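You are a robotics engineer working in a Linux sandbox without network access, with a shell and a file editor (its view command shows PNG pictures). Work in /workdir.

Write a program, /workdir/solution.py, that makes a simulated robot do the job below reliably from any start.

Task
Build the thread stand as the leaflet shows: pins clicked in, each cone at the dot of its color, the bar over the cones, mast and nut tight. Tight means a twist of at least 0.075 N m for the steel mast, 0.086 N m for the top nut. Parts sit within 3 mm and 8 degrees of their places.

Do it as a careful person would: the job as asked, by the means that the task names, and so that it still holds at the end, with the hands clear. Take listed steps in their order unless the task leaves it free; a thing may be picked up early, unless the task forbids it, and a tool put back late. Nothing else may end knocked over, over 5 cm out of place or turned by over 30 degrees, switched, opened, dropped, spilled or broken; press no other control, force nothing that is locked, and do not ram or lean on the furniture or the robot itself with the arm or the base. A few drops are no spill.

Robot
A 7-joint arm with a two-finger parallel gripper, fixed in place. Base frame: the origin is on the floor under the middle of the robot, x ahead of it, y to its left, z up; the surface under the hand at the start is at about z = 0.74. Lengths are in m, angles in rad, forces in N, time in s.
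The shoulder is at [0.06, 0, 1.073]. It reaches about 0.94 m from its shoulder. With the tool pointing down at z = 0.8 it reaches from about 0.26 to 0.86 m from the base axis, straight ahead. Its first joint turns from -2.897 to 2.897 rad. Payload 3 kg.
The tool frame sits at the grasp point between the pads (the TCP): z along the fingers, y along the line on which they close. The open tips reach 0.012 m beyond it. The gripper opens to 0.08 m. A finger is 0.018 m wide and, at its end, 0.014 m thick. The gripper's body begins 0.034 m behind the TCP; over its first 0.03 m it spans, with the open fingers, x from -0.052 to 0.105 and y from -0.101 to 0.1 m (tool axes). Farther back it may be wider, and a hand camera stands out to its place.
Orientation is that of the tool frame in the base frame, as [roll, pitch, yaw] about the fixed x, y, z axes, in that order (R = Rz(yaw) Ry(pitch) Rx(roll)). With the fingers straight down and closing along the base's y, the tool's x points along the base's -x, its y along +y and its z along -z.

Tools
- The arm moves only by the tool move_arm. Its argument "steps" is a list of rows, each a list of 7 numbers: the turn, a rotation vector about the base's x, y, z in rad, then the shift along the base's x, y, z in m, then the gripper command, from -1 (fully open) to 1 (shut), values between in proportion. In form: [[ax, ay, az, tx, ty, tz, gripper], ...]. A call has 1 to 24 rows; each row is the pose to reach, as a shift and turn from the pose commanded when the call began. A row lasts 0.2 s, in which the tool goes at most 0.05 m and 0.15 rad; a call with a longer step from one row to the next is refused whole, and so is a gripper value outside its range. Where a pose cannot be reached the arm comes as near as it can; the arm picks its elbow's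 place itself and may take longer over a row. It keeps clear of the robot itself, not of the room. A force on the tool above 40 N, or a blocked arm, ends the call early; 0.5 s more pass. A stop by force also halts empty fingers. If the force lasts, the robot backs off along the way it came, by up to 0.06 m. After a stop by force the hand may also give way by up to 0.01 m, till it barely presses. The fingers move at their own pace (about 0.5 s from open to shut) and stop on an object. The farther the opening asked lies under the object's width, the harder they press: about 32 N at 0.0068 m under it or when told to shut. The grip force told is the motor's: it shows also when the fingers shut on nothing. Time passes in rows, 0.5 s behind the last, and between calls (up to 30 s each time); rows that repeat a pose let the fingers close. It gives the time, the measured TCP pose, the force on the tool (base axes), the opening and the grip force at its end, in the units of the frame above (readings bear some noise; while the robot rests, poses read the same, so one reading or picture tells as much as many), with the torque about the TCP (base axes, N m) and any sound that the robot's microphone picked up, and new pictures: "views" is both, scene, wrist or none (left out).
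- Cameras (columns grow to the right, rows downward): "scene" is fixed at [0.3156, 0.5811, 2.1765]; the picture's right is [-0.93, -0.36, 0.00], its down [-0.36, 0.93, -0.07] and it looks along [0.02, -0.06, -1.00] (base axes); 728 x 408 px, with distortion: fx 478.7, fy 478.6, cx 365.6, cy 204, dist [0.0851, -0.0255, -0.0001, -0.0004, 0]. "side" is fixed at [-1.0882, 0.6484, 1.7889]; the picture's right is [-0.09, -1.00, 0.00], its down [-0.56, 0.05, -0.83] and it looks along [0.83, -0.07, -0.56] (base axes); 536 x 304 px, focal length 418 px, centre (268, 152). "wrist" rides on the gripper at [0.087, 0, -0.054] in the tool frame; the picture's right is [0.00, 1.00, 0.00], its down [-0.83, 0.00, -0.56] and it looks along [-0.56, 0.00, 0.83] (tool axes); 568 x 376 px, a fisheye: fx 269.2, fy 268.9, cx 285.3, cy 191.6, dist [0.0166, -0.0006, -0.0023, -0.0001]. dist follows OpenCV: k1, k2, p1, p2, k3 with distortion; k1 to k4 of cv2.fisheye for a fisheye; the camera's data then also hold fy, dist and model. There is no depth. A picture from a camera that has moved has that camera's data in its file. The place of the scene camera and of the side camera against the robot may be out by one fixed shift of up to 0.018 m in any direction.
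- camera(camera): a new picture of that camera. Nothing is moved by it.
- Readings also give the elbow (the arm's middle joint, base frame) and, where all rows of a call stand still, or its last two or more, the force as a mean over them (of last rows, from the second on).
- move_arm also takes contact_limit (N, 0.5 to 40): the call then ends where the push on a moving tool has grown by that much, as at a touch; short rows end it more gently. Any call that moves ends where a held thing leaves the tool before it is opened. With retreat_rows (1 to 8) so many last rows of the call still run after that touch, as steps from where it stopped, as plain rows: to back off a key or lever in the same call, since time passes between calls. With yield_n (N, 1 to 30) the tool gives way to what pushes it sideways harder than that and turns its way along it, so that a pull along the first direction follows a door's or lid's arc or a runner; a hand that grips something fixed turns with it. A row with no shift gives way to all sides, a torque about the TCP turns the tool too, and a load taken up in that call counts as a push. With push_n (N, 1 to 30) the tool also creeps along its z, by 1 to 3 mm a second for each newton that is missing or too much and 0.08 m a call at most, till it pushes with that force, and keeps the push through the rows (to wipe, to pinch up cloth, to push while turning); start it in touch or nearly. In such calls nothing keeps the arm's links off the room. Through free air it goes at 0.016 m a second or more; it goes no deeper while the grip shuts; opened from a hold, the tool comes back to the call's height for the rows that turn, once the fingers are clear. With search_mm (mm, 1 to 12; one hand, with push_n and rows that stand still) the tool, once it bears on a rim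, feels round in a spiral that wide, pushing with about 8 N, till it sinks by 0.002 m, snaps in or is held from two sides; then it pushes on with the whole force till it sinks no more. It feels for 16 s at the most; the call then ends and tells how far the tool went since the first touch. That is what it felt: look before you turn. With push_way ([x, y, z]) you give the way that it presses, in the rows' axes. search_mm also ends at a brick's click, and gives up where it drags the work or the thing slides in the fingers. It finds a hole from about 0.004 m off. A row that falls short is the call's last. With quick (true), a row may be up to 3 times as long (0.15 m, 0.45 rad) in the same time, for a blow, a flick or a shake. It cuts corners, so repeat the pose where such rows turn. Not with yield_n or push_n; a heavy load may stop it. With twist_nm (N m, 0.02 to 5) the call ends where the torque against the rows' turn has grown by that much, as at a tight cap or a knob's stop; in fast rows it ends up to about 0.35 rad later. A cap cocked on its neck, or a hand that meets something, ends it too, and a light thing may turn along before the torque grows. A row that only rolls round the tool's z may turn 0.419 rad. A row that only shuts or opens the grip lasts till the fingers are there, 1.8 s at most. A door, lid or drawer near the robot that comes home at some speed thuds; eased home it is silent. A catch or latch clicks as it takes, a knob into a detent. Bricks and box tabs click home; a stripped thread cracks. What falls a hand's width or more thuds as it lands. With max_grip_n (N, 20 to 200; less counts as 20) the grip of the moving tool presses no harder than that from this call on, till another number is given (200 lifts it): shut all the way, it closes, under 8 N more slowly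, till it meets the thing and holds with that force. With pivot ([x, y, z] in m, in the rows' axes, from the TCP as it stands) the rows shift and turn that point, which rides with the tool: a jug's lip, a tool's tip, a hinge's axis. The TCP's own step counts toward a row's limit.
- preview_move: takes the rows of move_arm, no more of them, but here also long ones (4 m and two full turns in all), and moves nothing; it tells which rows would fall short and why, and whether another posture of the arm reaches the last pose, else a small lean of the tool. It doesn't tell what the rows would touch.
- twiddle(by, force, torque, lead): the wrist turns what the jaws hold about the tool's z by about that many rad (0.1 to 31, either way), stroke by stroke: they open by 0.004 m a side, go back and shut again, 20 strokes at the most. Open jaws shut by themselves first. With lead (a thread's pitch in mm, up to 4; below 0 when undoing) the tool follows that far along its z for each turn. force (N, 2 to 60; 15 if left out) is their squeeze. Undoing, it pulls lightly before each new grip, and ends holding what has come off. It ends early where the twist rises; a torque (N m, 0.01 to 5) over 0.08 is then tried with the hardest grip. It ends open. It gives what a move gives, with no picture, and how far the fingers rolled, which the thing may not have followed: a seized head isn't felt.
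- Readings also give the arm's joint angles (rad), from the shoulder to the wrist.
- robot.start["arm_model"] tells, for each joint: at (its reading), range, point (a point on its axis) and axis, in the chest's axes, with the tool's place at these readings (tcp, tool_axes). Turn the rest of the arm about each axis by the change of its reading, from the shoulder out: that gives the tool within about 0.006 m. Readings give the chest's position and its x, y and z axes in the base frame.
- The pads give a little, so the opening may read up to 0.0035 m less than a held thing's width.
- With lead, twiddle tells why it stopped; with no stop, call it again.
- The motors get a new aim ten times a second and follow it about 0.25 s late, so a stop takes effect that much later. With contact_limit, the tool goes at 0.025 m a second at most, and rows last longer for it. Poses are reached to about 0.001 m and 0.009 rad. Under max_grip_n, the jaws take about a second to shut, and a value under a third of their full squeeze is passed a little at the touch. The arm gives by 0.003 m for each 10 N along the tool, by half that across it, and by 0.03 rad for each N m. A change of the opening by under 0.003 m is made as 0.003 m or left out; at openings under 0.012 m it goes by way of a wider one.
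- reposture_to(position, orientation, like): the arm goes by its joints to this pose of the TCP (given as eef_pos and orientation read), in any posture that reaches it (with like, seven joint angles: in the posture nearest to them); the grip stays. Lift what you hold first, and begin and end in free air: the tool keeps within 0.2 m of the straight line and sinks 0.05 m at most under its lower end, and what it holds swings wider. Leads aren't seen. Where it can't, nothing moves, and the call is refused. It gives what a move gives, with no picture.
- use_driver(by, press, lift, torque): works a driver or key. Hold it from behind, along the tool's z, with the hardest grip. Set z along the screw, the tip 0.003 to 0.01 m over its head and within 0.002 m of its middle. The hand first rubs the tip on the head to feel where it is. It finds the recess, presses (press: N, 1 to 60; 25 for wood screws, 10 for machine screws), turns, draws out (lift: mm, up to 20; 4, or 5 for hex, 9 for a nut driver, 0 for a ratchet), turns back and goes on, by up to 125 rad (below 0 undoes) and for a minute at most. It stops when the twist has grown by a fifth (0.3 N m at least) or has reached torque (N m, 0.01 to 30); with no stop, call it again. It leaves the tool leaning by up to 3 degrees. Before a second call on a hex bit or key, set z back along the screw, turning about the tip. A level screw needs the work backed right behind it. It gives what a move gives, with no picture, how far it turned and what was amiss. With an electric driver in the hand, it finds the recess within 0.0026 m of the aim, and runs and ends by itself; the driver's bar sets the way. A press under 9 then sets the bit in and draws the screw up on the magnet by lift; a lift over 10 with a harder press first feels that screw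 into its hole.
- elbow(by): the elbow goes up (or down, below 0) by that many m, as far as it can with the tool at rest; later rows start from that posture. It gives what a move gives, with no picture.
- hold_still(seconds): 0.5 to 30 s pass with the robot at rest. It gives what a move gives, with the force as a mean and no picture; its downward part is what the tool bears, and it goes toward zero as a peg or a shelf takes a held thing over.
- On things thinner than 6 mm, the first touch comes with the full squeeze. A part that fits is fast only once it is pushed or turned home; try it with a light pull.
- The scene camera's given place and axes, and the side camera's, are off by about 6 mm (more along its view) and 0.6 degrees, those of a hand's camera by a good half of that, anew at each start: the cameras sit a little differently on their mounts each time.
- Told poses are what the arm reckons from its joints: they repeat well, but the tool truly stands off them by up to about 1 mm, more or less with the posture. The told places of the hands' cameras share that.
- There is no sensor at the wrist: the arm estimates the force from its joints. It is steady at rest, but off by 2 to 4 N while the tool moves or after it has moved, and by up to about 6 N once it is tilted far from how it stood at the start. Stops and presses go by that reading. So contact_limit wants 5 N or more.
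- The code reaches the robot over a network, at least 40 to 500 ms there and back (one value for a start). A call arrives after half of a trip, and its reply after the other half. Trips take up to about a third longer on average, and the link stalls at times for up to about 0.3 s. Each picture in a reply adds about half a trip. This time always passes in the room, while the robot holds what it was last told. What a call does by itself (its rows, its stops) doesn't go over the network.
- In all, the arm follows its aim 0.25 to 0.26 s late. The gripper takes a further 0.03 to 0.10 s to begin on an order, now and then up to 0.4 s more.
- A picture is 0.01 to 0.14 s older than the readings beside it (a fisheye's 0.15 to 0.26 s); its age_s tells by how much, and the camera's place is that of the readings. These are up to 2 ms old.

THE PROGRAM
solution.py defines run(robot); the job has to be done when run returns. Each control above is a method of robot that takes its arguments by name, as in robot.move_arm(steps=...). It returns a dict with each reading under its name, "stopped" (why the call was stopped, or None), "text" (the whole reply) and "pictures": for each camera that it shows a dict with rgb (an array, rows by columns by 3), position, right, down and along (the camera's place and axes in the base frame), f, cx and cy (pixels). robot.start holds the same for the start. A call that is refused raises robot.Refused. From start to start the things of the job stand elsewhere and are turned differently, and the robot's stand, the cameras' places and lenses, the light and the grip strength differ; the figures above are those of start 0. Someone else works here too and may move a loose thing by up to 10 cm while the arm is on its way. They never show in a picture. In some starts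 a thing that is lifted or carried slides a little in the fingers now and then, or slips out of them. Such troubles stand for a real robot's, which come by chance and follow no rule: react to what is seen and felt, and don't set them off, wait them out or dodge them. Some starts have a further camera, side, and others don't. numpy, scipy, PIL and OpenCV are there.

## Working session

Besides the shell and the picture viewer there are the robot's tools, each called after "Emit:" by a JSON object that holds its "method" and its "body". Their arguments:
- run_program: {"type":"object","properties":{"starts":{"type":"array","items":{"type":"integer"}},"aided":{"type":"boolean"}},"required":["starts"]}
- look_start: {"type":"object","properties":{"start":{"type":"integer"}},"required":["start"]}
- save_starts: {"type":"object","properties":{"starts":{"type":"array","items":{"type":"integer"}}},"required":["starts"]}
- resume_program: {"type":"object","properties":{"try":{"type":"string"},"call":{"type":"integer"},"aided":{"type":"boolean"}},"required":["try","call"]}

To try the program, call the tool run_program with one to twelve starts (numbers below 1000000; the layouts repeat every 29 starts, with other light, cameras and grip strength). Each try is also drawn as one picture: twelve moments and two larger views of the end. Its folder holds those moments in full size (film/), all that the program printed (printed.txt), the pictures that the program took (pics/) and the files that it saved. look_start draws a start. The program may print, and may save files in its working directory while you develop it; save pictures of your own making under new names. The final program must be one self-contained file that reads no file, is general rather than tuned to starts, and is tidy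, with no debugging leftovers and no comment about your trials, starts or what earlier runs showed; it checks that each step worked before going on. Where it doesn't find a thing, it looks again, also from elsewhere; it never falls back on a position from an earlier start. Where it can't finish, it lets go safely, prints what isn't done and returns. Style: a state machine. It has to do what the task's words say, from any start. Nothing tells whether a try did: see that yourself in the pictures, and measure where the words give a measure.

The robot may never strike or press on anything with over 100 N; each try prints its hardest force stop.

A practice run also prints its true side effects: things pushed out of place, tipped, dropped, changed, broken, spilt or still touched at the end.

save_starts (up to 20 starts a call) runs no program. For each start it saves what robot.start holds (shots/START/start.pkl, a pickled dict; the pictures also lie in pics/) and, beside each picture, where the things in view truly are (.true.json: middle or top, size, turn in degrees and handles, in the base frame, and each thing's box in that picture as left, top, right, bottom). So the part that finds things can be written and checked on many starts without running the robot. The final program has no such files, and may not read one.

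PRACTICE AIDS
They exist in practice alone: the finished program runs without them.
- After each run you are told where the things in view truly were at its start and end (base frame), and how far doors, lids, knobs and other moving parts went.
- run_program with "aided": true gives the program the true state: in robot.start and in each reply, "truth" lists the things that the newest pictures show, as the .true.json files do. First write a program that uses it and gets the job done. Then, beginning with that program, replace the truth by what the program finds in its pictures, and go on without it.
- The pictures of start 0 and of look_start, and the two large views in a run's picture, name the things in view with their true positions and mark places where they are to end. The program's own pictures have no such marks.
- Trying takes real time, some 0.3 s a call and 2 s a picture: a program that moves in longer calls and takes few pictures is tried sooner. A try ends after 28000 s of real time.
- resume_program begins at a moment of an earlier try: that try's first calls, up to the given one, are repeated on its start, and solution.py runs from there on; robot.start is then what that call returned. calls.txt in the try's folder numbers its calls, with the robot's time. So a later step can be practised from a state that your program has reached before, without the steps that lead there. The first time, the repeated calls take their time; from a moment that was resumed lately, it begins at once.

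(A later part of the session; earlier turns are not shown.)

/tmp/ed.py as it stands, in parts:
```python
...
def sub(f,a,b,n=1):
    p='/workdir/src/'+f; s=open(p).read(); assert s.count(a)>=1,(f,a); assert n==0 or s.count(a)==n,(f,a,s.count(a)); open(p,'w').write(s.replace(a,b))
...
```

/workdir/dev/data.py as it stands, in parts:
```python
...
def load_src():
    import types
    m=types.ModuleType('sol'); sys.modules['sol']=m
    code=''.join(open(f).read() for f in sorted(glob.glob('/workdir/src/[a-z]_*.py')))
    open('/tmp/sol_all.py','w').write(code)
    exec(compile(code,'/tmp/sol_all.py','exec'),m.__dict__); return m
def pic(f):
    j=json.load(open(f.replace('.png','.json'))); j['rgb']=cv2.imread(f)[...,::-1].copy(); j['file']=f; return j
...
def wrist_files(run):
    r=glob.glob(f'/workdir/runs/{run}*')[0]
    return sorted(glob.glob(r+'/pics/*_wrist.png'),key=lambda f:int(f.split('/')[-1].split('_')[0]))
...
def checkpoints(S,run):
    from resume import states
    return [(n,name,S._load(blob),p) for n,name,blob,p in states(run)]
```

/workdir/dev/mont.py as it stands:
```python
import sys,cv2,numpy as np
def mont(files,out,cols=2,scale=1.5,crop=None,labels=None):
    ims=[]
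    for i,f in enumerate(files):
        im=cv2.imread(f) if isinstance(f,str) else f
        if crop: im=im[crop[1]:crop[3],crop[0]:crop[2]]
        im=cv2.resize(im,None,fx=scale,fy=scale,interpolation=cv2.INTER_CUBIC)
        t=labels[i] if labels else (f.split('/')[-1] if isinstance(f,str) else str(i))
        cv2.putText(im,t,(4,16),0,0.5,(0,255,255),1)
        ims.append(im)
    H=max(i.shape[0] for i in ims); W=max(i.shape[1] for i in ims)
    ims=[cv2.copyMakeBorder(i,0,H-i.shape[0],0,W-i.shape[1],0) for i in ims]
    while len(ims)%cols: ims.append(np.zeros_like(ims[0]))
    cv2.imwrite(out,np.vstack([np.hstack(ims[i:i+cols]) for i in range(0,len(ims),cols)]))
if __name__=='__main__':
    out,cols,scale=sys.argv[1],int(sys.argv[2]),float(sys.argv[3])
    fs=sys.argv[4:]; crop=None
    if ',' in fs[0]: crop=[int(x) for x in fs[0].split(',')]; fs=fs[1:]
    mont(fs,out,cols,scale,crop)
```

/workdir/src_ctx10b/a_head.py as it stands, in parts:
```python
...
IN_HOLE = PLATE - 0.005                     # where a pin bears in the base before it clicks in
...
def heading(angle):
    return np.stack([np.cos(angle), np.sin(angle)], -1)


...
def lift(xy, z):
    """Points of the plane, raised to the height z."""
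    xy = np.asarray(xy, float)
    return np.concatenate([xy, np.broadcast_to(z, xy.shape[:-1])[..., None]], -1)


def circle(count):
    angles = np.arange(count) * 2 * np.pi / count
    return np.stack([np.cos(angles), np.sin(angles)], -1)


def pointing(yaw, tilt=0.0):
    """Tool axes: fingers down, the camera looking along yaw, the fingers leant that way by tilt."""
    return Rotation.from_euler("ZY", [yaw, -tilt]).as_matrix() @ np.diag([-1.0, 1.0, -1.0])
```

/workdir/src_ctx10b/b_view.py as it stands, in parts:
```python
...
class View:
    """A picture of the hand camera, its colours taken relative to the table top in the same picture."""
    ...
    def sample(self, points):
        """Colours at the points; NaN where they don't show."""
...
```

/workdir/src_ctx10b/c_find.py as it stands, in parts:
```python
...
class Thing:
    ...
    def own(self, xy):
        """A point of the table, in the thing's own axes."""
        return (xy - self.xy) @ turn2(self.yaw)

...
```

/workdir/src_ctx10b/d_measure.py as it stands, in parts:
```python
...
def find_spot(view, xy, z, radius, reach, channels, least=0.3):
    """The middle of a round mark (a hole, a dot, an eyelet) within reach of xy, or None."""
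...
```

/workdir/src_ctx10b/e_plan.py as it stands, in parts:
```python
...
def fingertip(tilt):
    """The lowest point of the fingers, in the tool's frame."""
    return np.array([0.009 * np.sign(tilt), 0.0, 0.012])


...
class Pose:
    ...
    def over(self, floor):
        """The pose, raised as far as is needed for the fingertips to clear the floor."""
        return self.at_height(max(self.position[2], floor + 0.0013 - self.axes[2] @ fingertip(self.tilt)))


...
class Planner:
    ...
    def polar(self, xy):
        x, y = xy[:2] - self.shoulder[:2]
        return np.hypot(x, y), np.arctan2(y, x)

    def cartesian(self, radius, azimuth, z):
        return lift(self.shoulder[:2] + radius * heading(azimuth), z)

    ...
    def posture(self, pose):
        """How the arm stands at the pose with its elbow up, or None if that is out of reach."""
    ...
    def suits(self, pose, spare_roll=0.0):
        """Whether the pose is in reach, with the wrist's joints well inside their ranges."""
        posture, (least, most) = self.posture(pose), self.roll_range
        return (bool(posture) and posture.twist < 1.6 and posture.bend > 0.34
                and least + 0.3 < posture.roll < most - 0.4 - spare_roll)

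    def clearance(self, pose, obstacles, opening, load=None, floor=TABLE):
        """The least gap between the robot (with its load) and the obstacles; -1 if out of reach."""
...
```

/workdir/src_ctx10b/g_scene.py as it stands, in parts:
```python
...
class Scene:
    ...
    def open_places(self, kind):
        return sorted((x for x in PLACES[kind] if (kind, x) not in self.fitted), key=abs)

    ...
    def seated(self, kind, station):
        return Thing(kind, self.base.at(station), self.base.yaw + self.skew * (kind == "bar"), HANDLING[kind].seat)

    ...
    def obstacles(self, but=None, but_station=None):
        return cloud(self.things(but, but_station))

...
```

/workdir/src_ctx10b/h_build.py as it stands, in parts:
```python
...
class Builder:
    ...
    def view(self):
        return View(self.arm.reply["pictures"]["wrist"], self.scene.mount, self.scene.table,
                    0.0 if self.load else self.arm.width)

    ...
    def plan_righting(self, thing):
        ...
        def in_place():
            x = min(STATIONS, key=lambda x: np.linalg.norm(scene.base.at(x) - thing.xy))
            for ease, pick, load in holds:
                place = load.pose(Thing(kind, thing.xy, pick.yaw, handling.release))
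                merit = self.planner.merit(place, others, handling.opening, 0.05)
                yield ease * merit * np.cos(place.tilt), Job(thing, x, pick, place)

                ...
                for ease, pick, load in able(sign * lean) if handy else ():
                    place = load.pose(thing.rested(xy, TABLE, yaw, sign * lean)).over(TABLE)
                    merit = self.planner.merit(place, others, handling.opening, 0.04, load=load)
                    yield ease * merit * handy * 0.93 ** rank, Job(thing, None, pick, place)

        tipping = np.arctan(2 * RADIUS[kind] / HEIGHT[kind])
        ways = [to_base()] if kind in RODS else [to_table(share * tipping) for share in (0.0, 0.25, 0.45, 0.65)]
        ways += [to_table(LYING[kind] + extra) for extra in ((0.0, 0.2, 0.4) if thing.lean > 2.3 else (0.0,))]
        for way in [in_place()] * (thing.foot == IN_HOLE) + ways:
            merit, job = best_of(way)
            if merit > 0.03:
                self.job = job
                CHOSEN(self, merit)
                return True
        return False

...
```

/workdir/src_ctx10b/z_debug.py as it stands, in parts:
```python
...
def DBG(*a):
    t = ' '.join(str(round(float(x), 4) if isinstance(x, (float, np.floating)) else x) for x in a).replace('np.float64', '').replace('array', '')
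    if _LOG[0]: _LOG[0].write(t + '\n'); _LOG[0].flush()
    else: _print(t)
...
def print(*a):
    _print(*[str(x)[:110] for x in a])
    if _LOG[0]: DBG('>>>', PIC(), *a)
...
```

```bash
cd /workdir && cat src/g_scene.py
```

```text
# ---------------------------------------------------------------- what is where

class Scene:
    """The map of the table, and what the pictures say about it."""

    def __init__(self):
        self.mount = np.zeros(6)    # the camera's calibration
        self.table = self.white = self.dots = None      # colours
        self.base = self.rack = self.leaflet = None
        self.kit = []               # the loose things as they were first seen
        self.loose = []             # parts that are still to be taken, and the spare cones
        self.fitted = []            # (kind, station) of what is on the base
        self.slack = None           # the kind of part that sits on its thread, and is not tight yet
        self.skew = 0.0             # of the bar on the mast, from the row of cones
        self.missed = []            # things that a single view failed to show
        self.outline = None         # of the table top

    def open_places(self, kind):
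        return sorted((x for x in PLACES[kind] if (kind, x) not in self.fitted), key=abs)

    @property
    def step(self):
        """The kind of part that the leaflet asks for next."""
        return next((kind for kind in ORDER if self.open_places(kind)), None)

    def seated(self, kind, station):
        return Thing(kind, self.base.at(station), self.base.yaw + self.skew * (kind == "bar"), HANDLING[kind].seat)

    def put_on_base(self, kind, station):
        self.fitted.append((kind, station))
        self.slack = kind if kind in THREAD_PITCH else None

    def doubt_last(self):
        """Takes the part last put on the base off the map."""
        self.fitted.pop()
        self.slack = None

    def things(self, but=None, but_station=None):
        standing = [thing for thing in (self.base, self.rack, self.leaflet, *self.loose) if thing and thing is not but]
        return standing + [self.seated(kind, x) for kind, x in self.fitted if x != but_station]

    def obstacles(self, but=None, but_station=None):
        return cloud(self.things(but, but_station))

    def candidates(self, kind, station):
        """The upright, loose parts that would do for the station."""
        things = [thing for thing in self.loose if thing.kind == kind and not thing.lean]
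        if kind != "cone" or not things:
            return things
        gaps = [colour_gap(cone.colour - self.white, self.dots[station] - self.white) for cone in things]
        return [things[np.argmin(gaps)]] if min(gaps) < 0.3 else []

    def wanted(self, thing):
        """Whether the loose thing is one of the parts that go on the stand."""
        return any(thing in self.candidates(thing.kind, x) for x in self.open_places(thing.kind))

    def ahead(self, kind):
        """The scene as it will be when the turn of this kind of part comes."""
        earlier, scene = ORDER[:ORDER.index(kind)], copy.copy(self)
        scene.fitted = self.fitted + [(step, x) for step in earlier for x in self.open_places(step)]
        scene.loose = [thing for thing in self.loose if thing.kind not in earlier or not self.wanted(thing)]
        return scene

    # ---- the base

    def landmarks(self):
        """The points by which the base can be told."""
        holes = [lift(self.base.at(x), PLATE) for x in self.open_places("pin")]
        return holes + [lift(self.base.at(x, DOT_OFFSET), PLATE) for x in STATIONS]

    def marks(self, view, base, reach):
        return base_marks(view, base, reach, self.open_places("pin"))

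    def track_base(self, view):
        """Brings the base's place up to date from the marks in the view. False if they aren't there."""
        marks = self.marks(view, self.base, 0.006)
        fitted = fit_rigid(self.base, marks)
        shifts = np.array([xy - self.base.at(*own) for own, xy in marks]).reshape(-1, 2)
        DBG('  base', len(marks), np.r_[(fitted.xy - self.base.xy) * 1e3, np.degrees(wrap(fitted.yaw - self.base.yaw))] if fitted else (shifts * 1e3).round(1).tolist())
        turn = wrap(fitted.yaw - self.base.yaw) if fitted else 0.0
        if abs(turn) > np.radians(1):
            self.base = fitted
        elif fitted or len(marks) >= 2 and np.ptp(shifts, axis=0).max() < 0.0015:
            self.base = replace(self.base, xy=self.base.xy + np.median(shifts, 0), yaw=self.base.yaw + 0.2 * turn)
        else:
            return len(marks) == 1 and np.linalg.norm(shifts) < 0.0015
        return True

    def measure_base(self, views, base):
        for reach in (0.012, 0.004):
            base = base and fit_rigid(base, [mark for view in views for mark in self.marks(view, base, reach)])
        return base

    def find_base(self, views):
        base = find_long(Plan(views, PLATE), "base", least=0.08)
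        return base and orient_base(views, base)

    def calibrate(self, views, base):
        calibration = calibrate(views, base, self.mount)
        if not calibration:
            raise Setback("the camera could not be calibrated on the base")
        self.mount, self.base = calibration
        self.white = plate_colour(views, self.base, 0.09, 0.03)
        self.dots = {x: plate_colour(views, self.base, x, DOT_OFFSET) for x in STATIONS}

    # ---- the other things

    def map(self, views):
        """Finds everything on the table anew."""
        base = self.measure_base(views, self.base) or self.measure_base(views, self.find_base(views))
        if not base:
            raise Setback("the base is not to be seen")
        self.base = base
        top = Plan(views, TABLE)
        self.outline = table_outline(top)
        self.leaflet = self.leaflet or find_long(top, "leaflet", [base])
        rack = find_long(Plan(views, TABLE + HEIGHT["rack"] / 2), "rack")
        if rack and not (self.rack and np.abs(self.rack.own(rack.at(np.array([-0.1, 0.1])))[:, 1]).max() < 0.008
                         and np.linalg.norm(rack.xy - self.rack.xy) < 0.01):
            self.rack = rack
        bar = find_long(Plan(views, TABLE + HEIGHT["bar"]), "bar", [base]) if self.open_places("bar") else None
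        self.loose = [bar] if bar else []
        if self.rack and self.open_places("pin"):
            self.rack, rods = find_rods(views, self.rack, bool(self.open_places("mast")))
            self.loose += rods
        large = [thing for thing in (base, self.rack, self.leaflet, bar) if thing]
        for kind in ("cone", "pad", "holder", "nut"):
            margin = RADIUS[kind] + (0.002 if kind == "pad" else -0.006)
            for thing in find_round(views, kind):
                crowded = any(np.linalg.norm(thing.xy - other.xy) < RADIUS[other.kind] + 0.008
                              for other in self.loose if other.kind in SIGHT_HEIGHT)
                if not crowded and not any(other.covers(thing.xy, margin) for other in large):
                    self.loose.append(thing)
        for thing in self.loose:
            if thing.kind == "cone":
                thing.colour = yarn_colour(views, thing)

    def take_stock(self, views):
        """Notes the parts that were overlooked at first, those that slid down a pin unseen, and the bar's turn."""
        counts = {kind: len(PLACES[kind]) for kind in ORDER}
        counts["cone"] = sum(thing.kind == "cone" for thing in self.things())       # there are spare ones
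        for thing in self.loose:
            known = [part for part in self.kit if part.kind == thing.kind]
            if len(known) < counts[thing.kind] and all(np.linalg.norm(part.xy - thing.xy) > 0.01 for part in known):
                self.kit.append(replace(thing))
        kind = self.step
        for x in self.open_places(kind) if kind in ("pad", "holder", "cone") else ():
            is_missing = any(part.kind == kind for part in self.missing())
            if is_missing and sum(self.sits(view, kind, x) for view in views) >= 2:
                self.put_on_base(kind, x)
        for view in views if not self.open_places("bar") else ():
            if self.track_bar(view):
                break

    def caught_pad(self, views):
        """The station at which a pad hangs on the tip of the pin, or None."""
        for x in self.open_places("pad") if self.step == "pad" else ():
            ring = lift(self.base.at(x) + 0.015 * circle(12), HANDLING["pad"].entry)
            shares = [np.mean(view.sample(ring)[:, 2] > 0.35) for view in views if faces(view, ring)]
            if len(shares) >= 3 and np.percentile(shares, 30) > 0.6:
                return x
        return None

    # ---- parts that have fallen

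    def missing(self):
        """The parts of the kit that are neither on the map nor on the base."""
        def unlike(part, thing):
            return np.linalg.norm((part.colour - thing.colour)[1:] if part.kind == "cone" else part.xy - thing.xy)

        left = list(self.kit)
        for thing in self.loose + [replace(self.seated(kind, x), colour=self.dots.get(x)) for kind, x in self.fitted]:
            twins = [part for part in left if part.kind == thing.kind]
            if twins:
                left.remove(min(twins, key=lambda part: unlike(part, thing)))
        return sorted(left, key=lambda part: ORDER.index(part.kind))

    def vacant(self, points):
        """For each point, whether no known thing is there."""
        free = points[:, 2] > self.floor(points[:, :2], 0.001)
        for thing in self.things():
            if thing.kind in PROFILE:
                ends = thing.on_axis([0.0, HEIGHT[thing.kind]])
                free &= cylinder_gap(points, *ends, RADIUS[thing.kind]) > 0.002
            elif thing.kind in ("leaflet", "bar"):
                top = np.inf if thing.kind == "leaflet" else thing.top
                level = (thing.foot - 0.002 <= points[:, 2]) & (points[:, 2] <= top + 0.002)
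                free &= ~(level & thing.covers(points[:, :2], 0.001))
        return free

    def discount(self, views, part):
        """Has the views pass over the known things that could be taken for the part."""
        alike = [thing for thing in self.things()
                 if thing.kind in PROFILE and (thing.kind in GREYS) == (part.kind in GREYS)]
        for view in views:
            view.discount(alike)

    def stuck_pin(self, views, part):
        """The missing pin, if it stands in one of the holes; there it leans until it is clicked in."""
        steps = np.arange(-0.135, 0.14, 0.01)
        axes = unit(lift(np.dstack(np.meshgrid(steps, steps)).reshape(-1, 2), 1.0))
        seen_open = [own for view in views for own, _ in self.marks(view, self.base, 0.003)]
        self.discount(views, part)
        options = []
        for hole in (self.base.at(x) for x in self.open_places("pin") if seen_open.count((x, 0.0)) < 3):
            evidence = pose_evidence(views, part, lift(hole, IN_HOLE) + HEIGHT["pin"] / 2 * axes, axes, 0.001)
            x, y, z = unit(np.maximum(evidence - 0.9 * evidence.max(), 1e-9) @ axes)
            pin = Thing("pin", hole, np.arctan2(y, x), IN_HOLE, lean=max(np.arccos(z), 0.001), origin=part)
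            options.append((evidence.max(), pin))
        DBG('  stuck', [seen_open.count((x, 0.0)) for x in self.open_places("pin")], [(round(e, 2), np.degrees([t.yaw, t.lean]).round(1).tolist()) for e, t in options])
        evidence, pin = best_of(options)
        return pin if evidence > 0.3 else None

    def traces(self, views, part):
        """Places that have the part's colour now, and did not look so when the table was first seen."""
        low, high = self.outline.min((0, 1)), self.outline.max((0, 1))
        xy = np.dstack(np.meshgrid(*map(np.arange, low, high, [0.003] * 2))).reshape(-1, 2)
        xy = xy[[cv2.pointPolygonTest(self.outline, place, True) > 0.01 for place in xy.tolist()]]
        places = lift(xy, self.floor(xy))
        points = places + min(RADIUS[part.kind], 0.01) * UP
        colours = np.array([view.sample(points) for view in views if view.earlier])
        votes = (np.nan_to_num(tinted(part, colours)) * [view.is_new(points) for view in views if view.earlier]).sum(0)
        return places[(votes > np.maximum(1.5, 0.25 * np.isfinite(colours[..., 0]).sum(0))) & self.vacant(points)]

    def seek(self, views, part):
        """The poses in which a missing part seems to lie, the likeliest first."""
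        part, random = replace(part, origin=part), np.random.default_rng(len(views))
        self.discount(views, part)
        found = self.fit(views, part, self.traces(views, part), random.uniform(-np.pi, np.pi, 15000), random)
        DBG('  seek', part.kind, [(round(e, 2), t.middle.round(3).tolist()) for e, t in found[:3]])
        guesses = []
        for evidence, guess in found:
            apart = all(np.linalg.norm(guess.middle - other.middle) > 0.025 for other in guesses)
            if apart and evidence > max(0.15, 0.6 * found[0][0]):
                guesses.append(guess)
        return guesses[:3]

    def refit(self, views, guess):
        """The evidence and the pose of a fallen part, from close views of where it seemed to be."""
        steps, random = np.arange(-0.024, 0.025, 0.001), np.random.default_rng(len(views))
        xy = guess.middle[:2] + np.dstack(np.meshgrid(steps, steps)).reshape(-1, 2)
        turns = np.pi * random.integers(2, size=30000) + random.standard_cauchy(30000) * 0.006 / HEIGHT[guess.kind]
        places, yaws = lift(xy, self.floor(xy)), guess.yaw + turns
        self.discount(views, guess)
        evidence, part = best_of(found for softness in (1.0, 0.5)
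                                 for found in self.fit(views, guess, places, yaws, random, softness))
        if part and upside_down(views, part):
            part = part.posed(part.middle, part.yaw + np.pi, np.pi - part.lean)
        DBG('  refit', evidence, part and (part.middle.round(4).tolist(), np.degrees([part.yaw, part.lean])))
        return evidence, part and self.settle(part)

    def fit(self, views, part, places, yaws, random, softness=1.0):
        """Pairs (evidence, part) for the poses at these places that the views bear out, the likeliest first."""
        def allowed(centres, axes):
            belly = np.interp(HEIGHT[part.kind] / 2, *PROFILE[part.kind]) * np.linalg.norm(axes[:, :2], axis=1)
            lowest = [centres + share * HEIGHT[part.kind] * axes - np.outer(belly, UP) for share in (-0.3, 0.0, 0.3)]
            return (np.all([point[:, 2] > self.floor(point[:, :2], -0.004) - 0.003 for point in lowest], 0)
                    & (centres[:, 2] - underside(part.kind, axes[:, 2]) > TABLE - 0.002)
                    & (tree.query(centres[:, :2])[0] < 0.006) & self.vacant(centres))

        if not len(places):
            return []
        tree = KDTree(places[:, :2])
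        centres, axes = resting_poses(part.kind, places, yaws, random)
        if part.lean:
            centres[:500] = part.middle + random.normal(0, 0.002, (500, 3))
            axes[:500] = np.outer(random.choice([-1, 1], 500), part.axis)
        return fit_outline(views, part, centres, axes, allowed, random, softness)

    def settle(self, part):
        """The part standing or lying squarely on what is under it, if its pose is near to that."""
        floor, size = self.floor(part.middle[:2]), max(HEIGHT[part.kind], 2 * RADIUS[part.kind])
        if part.lean < 0.1 + 0.002 / size and (part.kind != "pad" or part.foot < floor + 0.004):
            return part.rested(part.middle[:2], floor, 0.0, 0.0)
        for lean in (LYING[part.kind], np.pi):
            rested = part.rested(part.middle[:2], floor, part.yaw, lean)
            if abs(part.lean - lean) < 0.005 / size and abs(part.middle[2] - rested.middle[2]) < 0.003:
                return rested
        return part

    def floor(self, xy, margin=0.0):
        """The height of what a part would stand on there."""
        on_rack = self.rack.covers(xy, margin) if self.rack else False
        return np.where(on_rack, RACK, np.where(self.base.covers(xy, margin), PLATE, TABLE))

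    # ---- what a single view tells

    def sits(self, view, kind, station):
        """Whether the view shows a part of this kind in its place on the base."""
        part = self.seated(kind, station)
        if kind in RODS:
            evidence = rod_evidence([view], part.xy[None], RADIUS[kind], PLATE + 0.015, part.top - 0.025)[0]
            DBG('  rod stands', evidence)
            return evidence > 0.15
        if kind == "bar":
            return self.track_bar(view)
        if kind == "pad":
            xy = find_spot(view, part.xy, part.foot + 0.004, RADIUS["pad"], 0.008, REDNESS)
        elif kind == "holder":
            toward = unit(view.position[:2] - part.xy)
            arc = np.array([turn2(angle) @ toward for angle in (-0.7, 0.0, 0.7)])
            felt, cover = view.sample(lift(part.xy + np.multiply.outer([0.023, 0.011], arc), part.foot))[..., 2]
            if np.isfinite(felt).all(): DBG('  holder', felt, cover)
            return bool(np.median(felt) > 0.35 and np.all(np.abs(cover) < 0.25))
        else:
            xy = measure_round(view, part)
        if xy is not None: DBG('  sits', (xy - part.xy) * 1e3)
        return xy is not None and np.linalg.norm(xy - part.xy) < 0.003

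    def track_bar(self, view):
        """Brings the turn of the bar on the mast up to date. False if it doesn't show there."""
        for turn in sorted(np.arange(-1.5, 1.55, 0.1), key=abs):
            bar = Thing("bar", self.base.xy, self.base.yaw + self.skew + turn, HANDLING["bar"].seat)
            bar = fit_rigid(bar, bar_marks(view, bar, 0.008))
            if bar and np.linalg.norm(bar.xy - self.base.xy) < 0.004:
                self.skew = wrap(2 * (bar.yaw - self.base.yaw)) / 2
                return True
        return False

    def shows(self, view, point, thing):
        return faces(view, point) and in_sight(view.position, point, self.obstacles(but=thing), 0.02)

    def gone(self, view, thing):
        """Whether the view shows that the thing is no longer where the map has it."""
        if thing.kind in SIGHT_HEIGHT:
            return (faces(view, lift(thing.xy + 0.03 * circle(8), thing.top))
                    and self.shows(view, lift(thing.xy, thing.top), thing)
                    and measure_round(view, thing) is None and not sightings(view, thing.kind, thing.xy, 0.008))
        if thing.kind == "bar":
            places = thing.at(np.array([-0.135, -0.09, 0.09, 0.135]))
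        elif thing.kind == "rack":
            places = thing.at(0.095 * np.array([1, 1, -1, -1]), 0.018 * np.array([1, -1, -1, 1]))
        else:
            return False
        shown = [point for point in lift(places, thing.top) if self.shows(view, point, thing)]
        return len(shown) >= 2 and (material(thing.kind, view.sample(np.array(shown))) < 0.1).sum() >= 2

    def check(self, view):
        """Raises a setback if something has been moved, unless a survey has already disproved that."""
        for thing in self.things():
            disproved = any(np.linalg.norm(thing.xy - other.xy) < 0.012 for other in self.missed)
            if thing.foot == TABLE and not disproved and self.gone(view, thing):
                self.missed.append(thing)
                raise Setback(f"a {thing.kind} is no longer where it was")

    # ---- room on the table

    def on_table(self, thing):
        corners = thing.at(np.array([-0.14, 0.14])) if thing.kind == "bar" else [thing.xy]
        return all(cv2.pointPolygonTest(self.outline, xy.tolist(), True) > 0.045 for xy in corners)

    def free_spots(self, thing):
        """The round thing as it would stand at each place with room round it, those near its own first."""
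        steps, others, home = np.arange(-0.51, 0.5, 0.03), self.obstacles(but=thing), thing.origin or thing
        shifts = sorted(np.dstack(np.meshgrid(steps, steps)).reshape(-1, 2), key=np.linalg.norm)
        moved = [replace(home, xy=home.xy + shift, foot=TABLE) for shift in shifts]
        return [spot for spot in moved if self.on_table(spot) and room(spot, others) > 0.022]

    def slides(self, thing, ways, longest):
        """The thing as it would rest after each straight slide that meets nothing, the shortest first."""
        others = self.obstacles(but=thing)
        walls = others[others[:, 2] > self.floor(thing.middle[:2])]
        rolls = thing.kind != "pad" and np.sin(thing.lean) > 0.5
        lean = LYING[thing.kind] if rolls else 0.0
        needed = min(0.003, room(thing, walls) - (0.004 if rolls else 0.0005))
        for length in np.arange(0.01, longest + 0.005, 0.01):
            ways = [way for way in ways if room(replace(thing, xy=thing.xy + length * way), walls) > needed]
            moved = [thing.rested(thing.middle[:2] + length * way, TABLE, thing.yaw, lean) for way in ways]
            if round(100 * length) % 3 == 0:
                yield from (spot for spot in moved if self.on_table(spot) and room(spot, others) > needed)
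```

```bash
cd /workdir && python3 - <<'E'
import sys; sys.path.insert(0,'dev')
from ed import *
sub('h_build.py',"""        for way in [in_place()] * (thing.foot == IN_HOLE) + ways:
""","""        for way in [in_place(), *ways] if thing.foot == IN_HOLE else ways:
""")
E
grep -n "== nut" -A60 runs/052_start221/debug.txt | cut -c1-200 | head -80; cat dev/pv.py; cat dev/data.py
```

```text
249:== nut 0.0 from [ 0.36 -0.07] r 0.31 tilt -20/-20 lean 0 merit 0.58 rel 33 -> 25 
250-  seen [1.29 0.29]
251-  redness 0.5382 12
252-  there True c527/p163
253-  at [ 0.43 -0.59  0.1 ] swivel 2
254-  grip 0.0264 33.5 c533/p164
255-  base 0 []
256-  base 4 [ 0.4   0.43 -0.  ]
257-  arrive c538/p167 0.0264
258-  over [0.16 0.65 2.9 ] swivel -1
259-  lowered [ 0.06  0.85 -4.1 ] 
260-  quarter 5.8044 None
261-  twiddle [-0.76  0.15 -0.9 ] 10.001 None None
262-  twiddle [-1.06 -0.15 -1.  ] 10.001 None None
263-  twiddle [-0.16  0.75 -2.2 ] 10.001 None None
264-  base 4 [-0.19  0.13  0.01]
265-  base 4 [-0.24 -0.18 -0.06]
266-  sits [0.8  3.34]
267-  base 3 [0.09 0.48 0.01]
268->>> c567/p170 verify: the nut does not show in its place
269-   ** unwind [-0.12  0.17  0.09  1.73 -0.01  1.25 -1.09]
270-   ** unwound [-0.06  0.12  0.03  1.71 -0.01  1.31  0.01]
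271-survey c595/p193 base(0.669,-0.018,63) rack(0.740,0.322,80) leaf(0.843,0.016,266) cone(0.660,-0.350) cone(0.460,-0.351)
272-  base 4 [-0.25 -0.17 -0.05]
273-  sits [-0.9  -0.32]
274-  twiddle [ 0.07  0.92 -1.6 ] 6.126 None the twist at the wrist rose to the torque asked for
275-  base 3 [0.04 0.03 0.06]
276-  base 4 [-0.18  0.01 -0.08]
277-  base 3 [0.51 0.14 0.03]
278-  sits [ 0.37 -0.14]
279-  done c612/p197 1733.1 skew -1.8
280->>> c615/p197 The stand is built.
# usage: pv.py run cols scale [crop] idx...   (idx = n-th wrist picture)
import sys,glob; sys.path.insert(0,'/workdir/dev')
from mont import mont
r=glob.glob(f'/workdir/runs/{sys.argv[1]}*')[0]; F=sorted(glob.glob(r+'/pics/*_wrist.png'),key=lambda f:int(f.split('/')[-1].split('_')[0]))
a=sys.argv[4:]; crop=None
if ',' in a[0]: crop=[int(x) for x in a[0].split(',')]; a=a[1:]
mont([F[int(i)] for i in a],'/workdir/v/a.png',int(sys.argv[2]),float(sys.argv[3]),crop,labels=a)
import sys,glob,json,pickle,cv2,numpy as np
sys.path.insert(0,'/workdir/dev')
from mont import mont
def load_src():
    import types
    m=types.ModuleType('sol'); sys.modules['sol']=m
    code=''.join(open(f).read() for f in sorted(glob.glob('/workdir/src/[a-z]_*.py')))
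    open('/tmp/sol_all.py','w').write(code)
    exec(compile(code,'/tmp/sol_all.py','exec'),m.__dict__); return m
def pic(f):
    j=json.load(open(f.replace('.png','.json'))); j['rgb']=cv2.imread(f)[...,::-1].copy(); j['file']=f; return j
def pics(run,cam='wrist'):
    return [pic(f) for f in sorted(glob.glob(f'/workdir/runs/{run}/pics/*_{cam}.png'))]
def truth(start):
    T={}
    for f in glob.glob(f'/workdir/shots/{start%29}/pics/*.true.json'):
        j=json.load(open(f)); j=j if isinstance(j,list) else j.get('things',j)
        for t in j: T[(t['name'],tuple(t['centre']))]=t
    return list(T.values())
def tobgr(c):
    L,a,b=np.moveaxis(c,-1,0); r=L+(a+b)/3; 
    im=np.exp(np.dstack([r-a,r-b,r]))*np.array([170,150,125])
    return np.nan_to_num(im).clip(0,255).astype(np.uint8)
def wrist_files(run):
    r=glob.glob(f'/workdir/runs/{run}*')[0]
    return sorted(glob.glob(r+'/pics/*_wrist.png'),key=lambda f:int(f.split('/')[-1].split('_')[0]))
def replay(S,run,n=None,survey=True):
    """Builder after explore+survey from a run's pictures"""
    import re
    r=glob.glob(f'/workdir/runs/{run}*')[0]; st=int(r.split('start')[-1])
    if n is None: n=int(re.search(r'views (\d+)',open((glob.glob(r+'/debug.txt')+[r+'/printed.txt'])[0]).read()).group(1))
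    class R: pass
    F=wrist_files(run); rb=R(); rb.start=pickle.load(open(f'/workdir/shots/{st%29}/start.pkl','rb')); rb.start['pictures']['wrist']=pic(F[0]); B=S.Builder(rb)
    P=[pic(f) for f in F[1:n+1]]; B.table=np.median([S.table_colour(p) for p in P[:6]],0)
    V=[S.View(p,B.mount,B.table) for p in P]
    B.mount,B.base=S.calibrate(V,B.find_base(V),np.zeros(6))
    B.white=S.plate_colour(V,B.base,0.09,0.03); B.dots={x:S.plate_colour(V,B.base,x,-0.04)-B.white for x in S.STATIONS}; B.views=V; B.V=V
    B.get=lambda i:S.View(pic(F[i]),B.mount,B.table)
    if survey: B.survey()
    return B
def checkpoints(S,run):
    from resume import states
    return [(n,name,S._load(blob),p) for n,name,blob,p in states(run)]
```

```bash
cd /workdir && cat src/d_measure.py | sed -n 1,130p; grep -n "def find_round" -B45 -A40 src/c_find.py
```

```text
# ---------------------------------------------------------------- measuring them

BRIGHTNESS, REDNESS, ANY_COLOUR = np.array([1.0, 0, 0]), np.array([0, 0, 1.0]), np.ones(3)


def find_spot(view, xy, z, radius, reach, channels, least=0.3):
    """The middle of a round mark (a hole, a dot, an eyelet) within reach of xy, or None."""
    steps = np.linspace(-reach, reach, 2 * int(np.ceil(4 * reach / radius)) + 1)
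    places = np.dstack(np.meshgrid(steps, steps)).reshape(-1, 1, 2) + xy
    inner = view.sample(lift(places + 0.7 * radius * circle(8), z)) * channels
    outer = view.sample(lift(places + 1.45 * radius * circle(8), z)) * channels
    step = inner - outer
    mean = step.mean(1, keepdims=True)
    contrast = np.sort((step * mean).sum(-1) / np.maximum(np.linalg.norm(mean, axis=-1), 1e-6), 1)[:, :3].mean(1)
    contrast = np.nan_to_num(contrast)
    if contrast.max() < least:
        return None
    centre, spokes = places[contrast.argmax(), 0], circle(32)
    radii = radius * np.linspace(1.5, 0.4, 23)
    for _ in range(3):
        profile = view.sample(lift(centre + spokes[:, None] * radii[:, None], z)) * channels
        if not np.isfinite(profile).all():
            return None
        change = np.linalg.norm(profile - profile[:, :2].mean(1, keepdims=True), axis=-1)
        change /= np.maximum(change.max(1, keepdims=True), 1e-6)
        index = np.maximum((change > 0.5).argmax(1), 1)
        before, after = change[np.arange(32), index - 1], change[np.arange(32), index]
        edge = radii[index - 1] + (radii[1] - radii[0]) * (0.5 - before) / np.maximum(after - before, 1e-3)
        terms, weights = np.c_[spokes, np.ones(32)], np.ones(32)
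        for _ in range(5):
            fit = np.linalg.lstsq(terms * weights[:, None], edge * weights, rcond=None)[0]
            error = np.abs(terms @ fit - edge)
            weights = 1 / np.sqrt(1 + (error / (0.1 * radius)) ** 2)
        centre = centre + fit[:2]
    is_round = 0.6 * radius < fit[2] < 1.35 * radius and np.percentile(error, 75) < 0.15 * radius
    return centre if is_round and np.abs(centre - xy).max() < reach + 0.3 * radius else None


def measure_round(view, thing, reach=0.006):
    """Where a pad, holder, cone or nut stands, by its hole or, for the nut, by its outline."""
    if thing.kind == "nut":
        return find_spot(view, thing.xy, thing.foot + HEIGHT["nut"] / 2, RADIUS["nut"], reach, REDNESS, 0.15)
    hole = {"pad": 0.0058, "holder": 0.0049, "cone": 0.0067}[thing.kind]
    return find_spot(view, thing.xy, thing.top, hole, reach, BRIGHTNESS, 0.2)


def find_round(views, kind):
    """Round parts that stand on the table: those on which views from different places agree."""
    z = TABLE + SIGHT_HEIGHT[kind]
    seen = [(index, xy) for index, view in enumerate(views) for xy in sightings(view, kind)
            if faces(view, lift(xy, z))]
    found = []
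    while seen:
        places = np.array([xy for _, xy in seen])
        close = np.linalg.norm(places[:, None] - places, axis=-1) < 0.007
        group = close[close.sum(1).argmax()]
        xy = np.median(places[group], 0)
        voters = {index for (index, _), member in zip(seen, group) if member}
        seen = [item for item in seen if np.linalg.norm(item[1] - xy) > 0.012]
        possible = sum(faces(view, lift(xy + 0.036 * circle(8), z)) for view in views)
        spread = np.ptp([views[index].position for index in voters], axis=0).max()
        if len(voters) >= max(2, 0.4 * possible) and spread > 0.08:
            measured = [measure_round(views[index], Thing(kind, xy)) for index in voters]
            measured = np.array([place for place in measured if place is not None]).reshape(-1, 2)
            if len(measured) >= 2 and np.sort(np.linalg.norm(measured - np.median(measured, 0), axis=1))[1] < 0.002:
                found.append(Thing(kind, np.median(measured, 0)))
    return found


def fit_rigid(thing, marks):
    """The thing, shifted and turned so that its marks (own place, measured place) agree; or None."""
    while len(marks) >= 3:
        own, measured = (np.array(side) for side in zip(*marks))
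        a, b = own - own.mean(0), measured - measured.mean(0)
        yaw = np.arctan2((a[:, 0] * b[:, 1] - a[:, 1] * b[:, 0]).sum(), (a * b).sum())
        fitted = Thing(thing.kind, measured.mean(0) - turn2(yaw) @ own.mean(0), yaw, thing.foot)
        errors = np.linalg.norm(fitted.at(*own.T) - measured, axis=1)
        if errors.max() < 0.0015:
            return fitted if np.ptp(own[:, 0]) > 0.1 else None
        marks = [mark for mark, error in zip(marks, errors) if error < errors.max()]
    return None


def base_marks(view, base, reach, holes=STATIONS):
    """The colour dots and the open holes of the plate that the view shows."""
    wanted = [((x, DOT_OFFSET), 0.007, ANY_COLOUR) for x in STATIONS] + [((x, 0.0), 0.0035, BRIGHTNESS) for x in holes]
    marks = [(own, find_spot(view, base.at(*own), PLATE, radius, reach, channels)) for own, radius, channels in wanted]
    return [mark for mark in marks if mark[1] is not None]


def bar_marks(view, bar, reach):
    marks = [((x, 0.0), find_spot(view, bar.at(x), bar.top, 0.005, reach, BRIGHTNESS)) for x in STATIONS]
    return [mark for mark in marks if mark[1] is not None]


def orient_base(views, base):
    """The base, turned so that its dots lie on the side where the views show them; or None."""
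    options = [Thing("base", base.xy, base.yaw + turn) for turn in (0.0, np.pi)]
    counts = [sum(len(base_marks(view, option, 0.012, ())) for view in views) for option in options]
    return options[int(np.argmax(counts))] if max(counts) >= 3 + 2 * min(counts) else None


def calibrate(views, base, mount):
    """How the camera sits on the hand, and where the base is, from the plate's marks in all views."""
    for reach in (0.014, 0.003):
        marks = [(view, base_marks(view, base, reach)) for view in views]
        marks = [(view, np.array([own for own, _ in found]),
                  view.project(lift([xy for _, xy in found], PLATE))[0]) for view, found in marks if len(found) >= 3]
        if len(marks) < 4:
            return None

        def errors(x):
            plate = Thing("base", x[6:8], x[8])
            parts = [x[:3] / 0.02, x[3:6] / 0.05]
            for view, own, pixels in marks:
                view.remount(x[:6])
                parts.append((view.project(lift(plate.at(*own.T), PLATE))[0] - pixels).ravel())
            return np.concatenate(parts)

        result = least_squares(errors, np.r_[mount, base.xy, base.yaw], loss="soft_l1", f_scale=0.4, x_scale=0.001)
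        mount, base = result.x[:6], Thing("base", result.x[6:8], result.x[8])
        for view in views:
            view.remount(mount)
    return (mount, base) if np.median(np.abs(result.fun)) < 0.6 else None


def rod_evidence(views, places, radius, low, high):
    """How well the two edges of an upright rod at each place show, from 0 to 1, over the views."""
    heights = np.linspace(low, high, 9)[:, None, None]
```

```bash
cd /workdir && python3 dev/pv.py 052_start221 3 1.0 168 169 170 195 196 197 && grep -h -A40 "== nut" runs/04[58]*/debug.txt runs/052*/debug.txt | grep -E "sits|does not show" | awk '{$1=$1};1' | tr '\n' ';' | cut -c1-3000
```

```text
sits [-0.39 -0.38];sits [-0.38 -0.81];sits [ 0.17 -0.5 ];sits [-0.16 -0.69];sits [-0.33 0.24];sits [-0.34 -0.09];sits [ 0.16 -0.11];sits [-0.34 -0.13];sits [-0.73 -0.08];sits [-0.55 -0.23];sits [ 0.23 -0.19];sits [ 0.45 -0.32];sits [-0.01 0.07];sits [-0.17 -0.09];sits [ 0.28 -0.21];sits [ 0.16 -0.41];sits [-0.06 0.66];sits [-0.29 0.42];sits [-0.37 0.21];sits [-0.29 -0.1 ];sits [-0.1 0.14];sits [-0.35 -0.37];sits [ 0.1 -0.34];sits [-0.21 -0.53];sits [ 0.13 -0.11];sits [ 0.22 -0.17];sits [ 0.11 -0.1 ];sits [-0.04 -0.39];sits [0.57 0.54];sits [0.88 0.42];sits [ 0.96 -0.03];sits [0.42 0.58];sits [0.11 0.06];sits [-1.07 -0.02];sits [0.53 0.21];sits [0.04 0.05];sits [0.8 3.34];>>> c567/p170 verify: the nut does not show in its place;sits [-0.9 -0.32];sits [ 0.37 -0.14];sits [0.06 1.05];sits [-0.14 0.12];sits [0.18 0.32];sits [0.25 0.23];
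```

View /workdir/v/a.png

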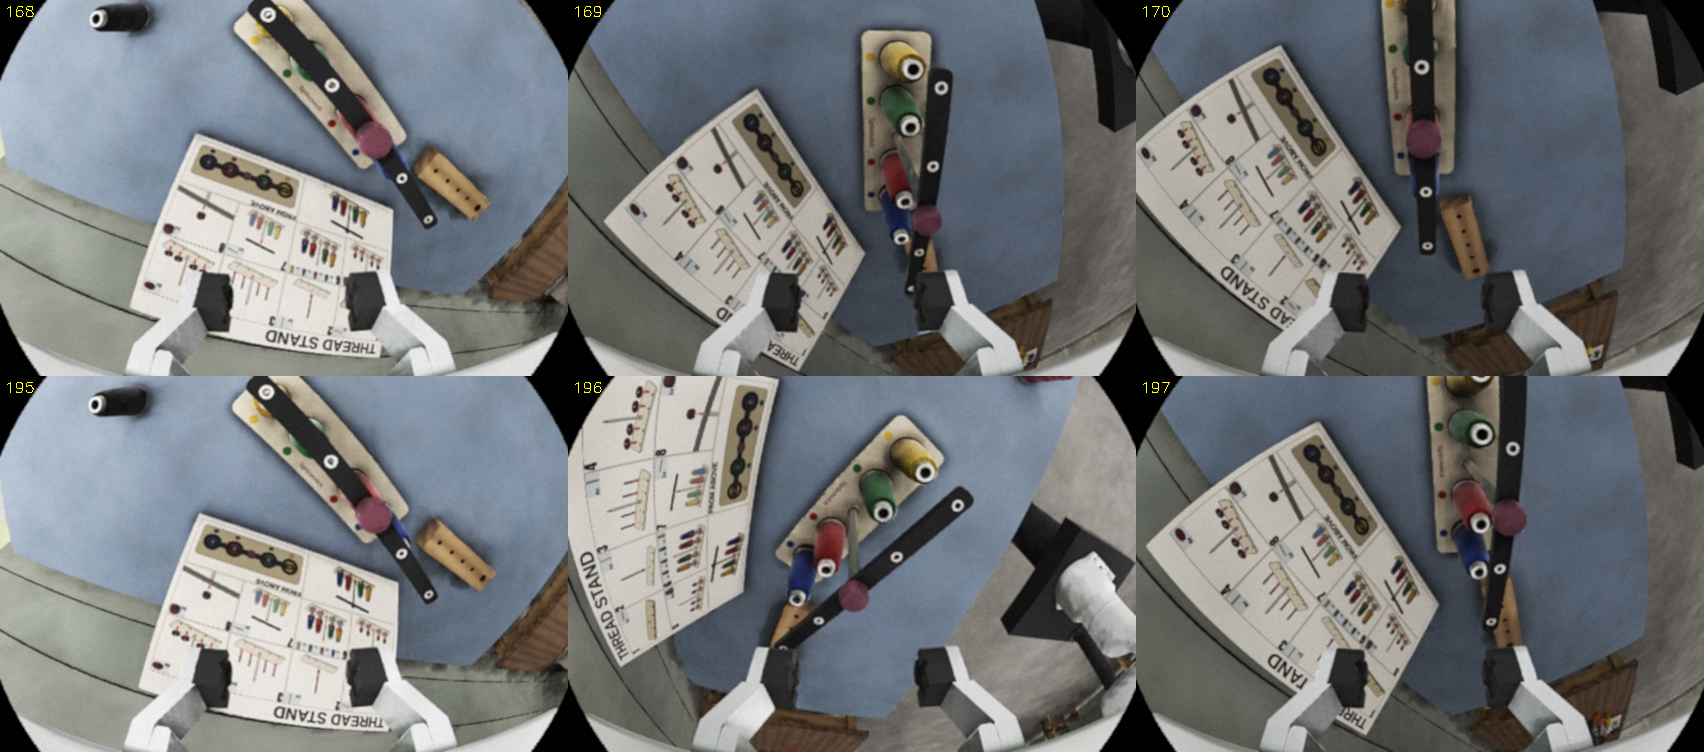

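```bash
cd /workdir && python3 - <<'E'
import sys; sys.path.insert(0,'dev')
from ed import *
sub('g_scene.py',"""        if kind == "pad":
            xy = find_spot(view, part.xy, part.foot + 0.004""","""        if kind == "nut":       # its outline may merge with the red cone's, but it hides the black bar round the stud
            DBG('  nut', view.sample(lift(part.xy + 0.006 * circle(8), part.foot + 0.002))[:, 2].min())
            return bool(np.all(view.sample(lift(part.xy + 0.006 * circle(8), part.foot + 0.002))[:, 2] > 0.3))
        if kind == "pad":
            xy = find_spot(view, part.xy, part.foot + 0.004""")
E
cat > /tmp/nutchk.py <<'E'
import sys; sys.path.insert(0,'/workdir/dev')
from data import *
S=load_src(); S.DBG=lambda *a:None
for r in sorted(glob.glob('/workdir/runs/04[58]*')+glob.glob('/workdir/runs/052*')):
    run=r.split('/')[-1]; C=checkpoints(S,run); F=wrist_files(run); pos=[];neg=[]
    for (n,name,b,p),(n2,_,b2,p2) in zip(C,C[1:]):
        if name=='VERIFY' and b.scene.fitted[-1][0] in('bar','nut'):
            for i in range(p+1,p2+1):
                v=S.View(pic(F[i]),b.scene.mount,b.scene.table,0.045); part=b.scene.seated('nut',0.0)
                red=v.sample(S.lift(part.xy+0.006*S.circle(8),part.foot+0.002))[:,2]
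                (pos if b.scene.fitted[-1][0]=='nut' else neg).append((round(float(red.min()),2),round(float(red.max()),2)))
    print(run,'nut',pos,'none',neg)
E
python3 /tmp/nutchk.py
```

```text
045_start104 nut [(0.56, 0.63), (0.56, 0.63)] none [(0.06, 0.15)]
045_start106 nut [(0.58, 0.62), (0.57, 0.61)] none [(0.07, 0.14)]
045_start110 nut [(0.6, 0.63), (0.61, 0.64)] none [(0.08, 0.12)]
045_start112 nut [(0.59, 0.64), (0.6, 0.66)] none [(0.05, 0.18)]
045_start114 nut [(0.6, 0.61), (0.6, 0.61)] none [(0.08, 0.14)]
045_start115 nut [(0.6, 0.64), (0.56, 0.6)] none [(0.06, 0.17)]
045_start116 nut [(0.56, 0.6), (0.57, 0.61)] none [(0.09, 0.14)]
045_start118 nut [(0.61, 0.64), (0.59, 0.64)] none [(0.07, 0.13)]
045_start125 nut [(0.6, 0.64), (0.6, 0.63)] none [(0.1, 0.14)]
045_start127 nut [(0.59, 0.64), (0.6, 0.65)] none [(0.07, 0.13)]
048_start204 nut [(0.61, 0.62), (0.59, 0.63)] none [(0.07, 0.16)]
048_start206 nut [(0.55, 0.61), (0.55, 0.62)] none [(0.08, 0.14)]
048_start207 nut [(0.58, 0.61), (0.57, 0.59)] none [(0.07, 0.14)]
048_start208 nut [(0.58, 0.61), (0.57, 0.62)] none [(0.1, 0.13)]
048_start209 nut [(0.58, 0.61), (0.57, 0.61)] none [(0.12, 0.14)]
048_start210 nut [(0.52, 0.58), (0.53, 0.59)] none [(0.06, 0.14)]
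048_start211 nut [(0.59, 0.65), (0.6, 0.63)] none [(0.09, 0.15)]
048_start213 nut [(0.59, 0.61), (0.58, 0.63)] none [(0.09, 0.15)]
048_start215 nut [] none []
048_start216 nut [] none [(0.06, 0.16)]
052_start218 nut [] none []
052_start221 nut [(0.6, 0.63), (0.54, 0.62), (0.57, 0.61), (0.61, 0.65), (0.56, 0.6), (0.55, 0.6)] none [(0.04, 0.17)]
052_start223 nut [(0.58, 0.63), (0.59, 0.62)] none [(0.06, 0.14)]
052_start224 nut [(0.6, 0.64), (0.56, 0.63)] none [(0.05, 0.13)]
```

```bash
cd /workdir && cat > /tmp/far.py <<'E'
import sys; sys.path.insert(0,'/workdir/dev')
from data import *
S=load_src()
C=checkpoints(S,'052_start224')
n,name,b,p=[c for c in C if c[1]=='CHOOSE' and len(c[2].scene.open_places('pad'))==1][0]
print(n,b.planner.shoulder,b.scene.leaflet,b.scene.rack)
pad=[t for t in b.scene.loose if t.kind=='pad'][0]; pad.xy=np.array([0.488,0.796]); print(b.planner.polar(pad.xy), b.scene.leaflet.own(pad.xy), b.scene.rack.own(pad.xy))
obs=b.scene.obstacles(but=pad); P=b.planner
az=P.polar(pad.xy)[1]
for what in ('grip','touch'):
  for tilt in range(-70,71,5):
    row=[]
    for yaw in np.radians(np.arange(-180,180,15))+az:
        t=np.radians(tilt)
        if what=='grip': pose=S.Pose(S.lift(pad.xy,0.7535),yaw,t).over(0.74); op=0.07
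        else: pose=S.Pose(S.lift(pad.xy-0.016*S.heading(az),pad.top)-S.pointing(yaw,t)@S.fingertip(t),yaw,t); op=0.012
        po=P.posture(pose)
        row.append('   .' if not po else '%3d'%(1e3*P.clearance(pose,obs,op))+(' ' if P.suits(pose) else '!'))
    if any('.' not in x for x in row): print(what,'%4d'%tilt,''.join(row))
E
python3 /tmp/far.py
```

```text
244 [0.06 0.   1.07] Thing(kind='leaflet', xy=array([0.67, 0.61]), yaw=np.float64(5.445427266222308), foot=0.74, colour=None, lean=0.0, origin=None) Thing(kind='rack', xy=array([0.27, 0.75]), yaw=np.float64(2.38237442897226), foot=0.74, colour=None, lean=0.0, origin=None)
(np.float64(0.9036751850084189), np.float64(1.0776494055669157)) [-0.26 -0.01] [-0.13 -0.19]
touch  -65    .   .-19!   .   .   .   .   .   .   .   .   .   .   .   .   .   .   .   .   .   .   .-34!   .
touch   65    .   .   .   .   .   .   .   .   .   .-60!   .   .   .-60!   .   .   .   .   .   .   .   .   .
```

```bash
cd /workdir && cat > /tmp/far2.py <<'E'
import sys; sys.path.insert(0,'/workdir/dev')
from data import *
S=load_src()
C=checkpoints(S,'052_start224')
n,name,b,p=[c for c in C if c[1]=='CHOOSE' and len(c[2].scene.open_places('pad'))==1][0]
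P=b.planner; print(P.roll_range)
print(pickle.load(open('shots/0/start.pkl','rb'))['arm_model']['range'])
az=1.0776
for test,nm in ((P.posture,'posture'),(P.suits,'suits')):
  print(nm, list(range(100,270,10)))
  for tilt in range(-60,-15,5):
    row=[]
    for yaw in np.radians(np.arange(100,270,10))+az:
        t=np.radians(tilt); best=0
        for r in np.arange(0.8,0.92,0.001):
            pose=S.Pose(P.cartesian(r,az,0.748)-S.pointing(yaw,t)@S.fingertip(t),yaw,t)
            if test(pose): best=r
        row.append('%4d'%(best*1e3))
    print('%4d'%tilt,''.join(row))
  for tilt in (12,16,20,26):
        t=np.radians(tilt); best=0; yaw=az
        for r in np.arange(0.8,0.92,0.001):
            pose=S.Pose(P.cartesian(r,az,0.748)-S.pointing(yaw,t)@S.fingertip(t),yaw,t)
            if test(pose): best=r; c=P.clearance(pose,np.zeros((0,4)),0.012)
        print(tilt,round(best,3),round(c,4))
E
python3 /tmp/far2.py
```

```text
[-3.64774, 2.07694]
[[-2.86234, 2.86234], [-1.72788, 1.72788], [-2.86234, 2.86234], [0.10472, 3.03687], [-2.86234, 2.86234], [-0.57596, 3.12414], [-3.64774, 2.07694]]
posture [100, 110, 120, 130, 140, 150, 160, 170, 180, 190, 200, 210, 220, 230, 240, 250, 260]
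 -60    0 811 838 860 877 887 889   0   0   0 889 887 877 860 838 811   0
 -55    0 814 838 859 875 885 889   0   0   0 889 885 875 859 838 814   0
 -50    0 816 838 857 872 883 887   0   0   0 887 883 872 857 838 816   0
 -45    0 817 837 855 868 878 885   0   0   0 885 878 868 855 837 817   0
 -40    0 817 835 851 863 872 879 882 884 882 879 872 863 851 835 817   0
 -35    0 816 833 847 858 867 873 876 878 876 873 867 858 847 833 816   0
 -30    0 815 829 842 852 859 865 868 870 868 865 859 852 842 829 815   0
 -25  800 813 825 835 844 851 856 858 859 858 856 851 844 835 825 813 800
 -20  800 810 819 828 835 840 844 847 847 847 844 840 835 828 819 810 800
12 0.825 0.0328
16 0.837 0.0255
20 0.847 0.018
26 0.862 0.0068
suits [100, 110, 120, 130, 140, 150, 160, 170, 180, 190, 200, 210, 220, 230, 240, 250, 260]
 -60    0 811 838 860 877   0   0   0   0   0   0   0 877 860 838 811   0
 -55    0 814 838 859 875 885   0   0   0   0   0 874 875 859 838 814   0
 -50    0 816 838 857 872 883   0   0   0   0   0 864 872 857 838 816   0
 -45    0 817 837 855 868 878   0   0   0   0   0 840 865 855 837 817   0
 -40    0 817 835 851 863 872 879   0   0   0   0   0 841 851 835 817   0
 -35    0 816 833 847 858 867 873 876 878   0   0   0 805 834 833 816   0
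 -30    0 815 829 842 852 859 865 868 870   0   0   0   0   0 829 815   0
 -25  800 813 825 835 844 851 856 858 859   0   0   0   0   0 802 813 800
 -20  800 810 819 828 835 840 844 847 847   0   0   0   0   0   0 810 800
12 0.825 0.0328
16 0.837 0.0255
20 0.847 0.018
26 0.862 0.0068
```

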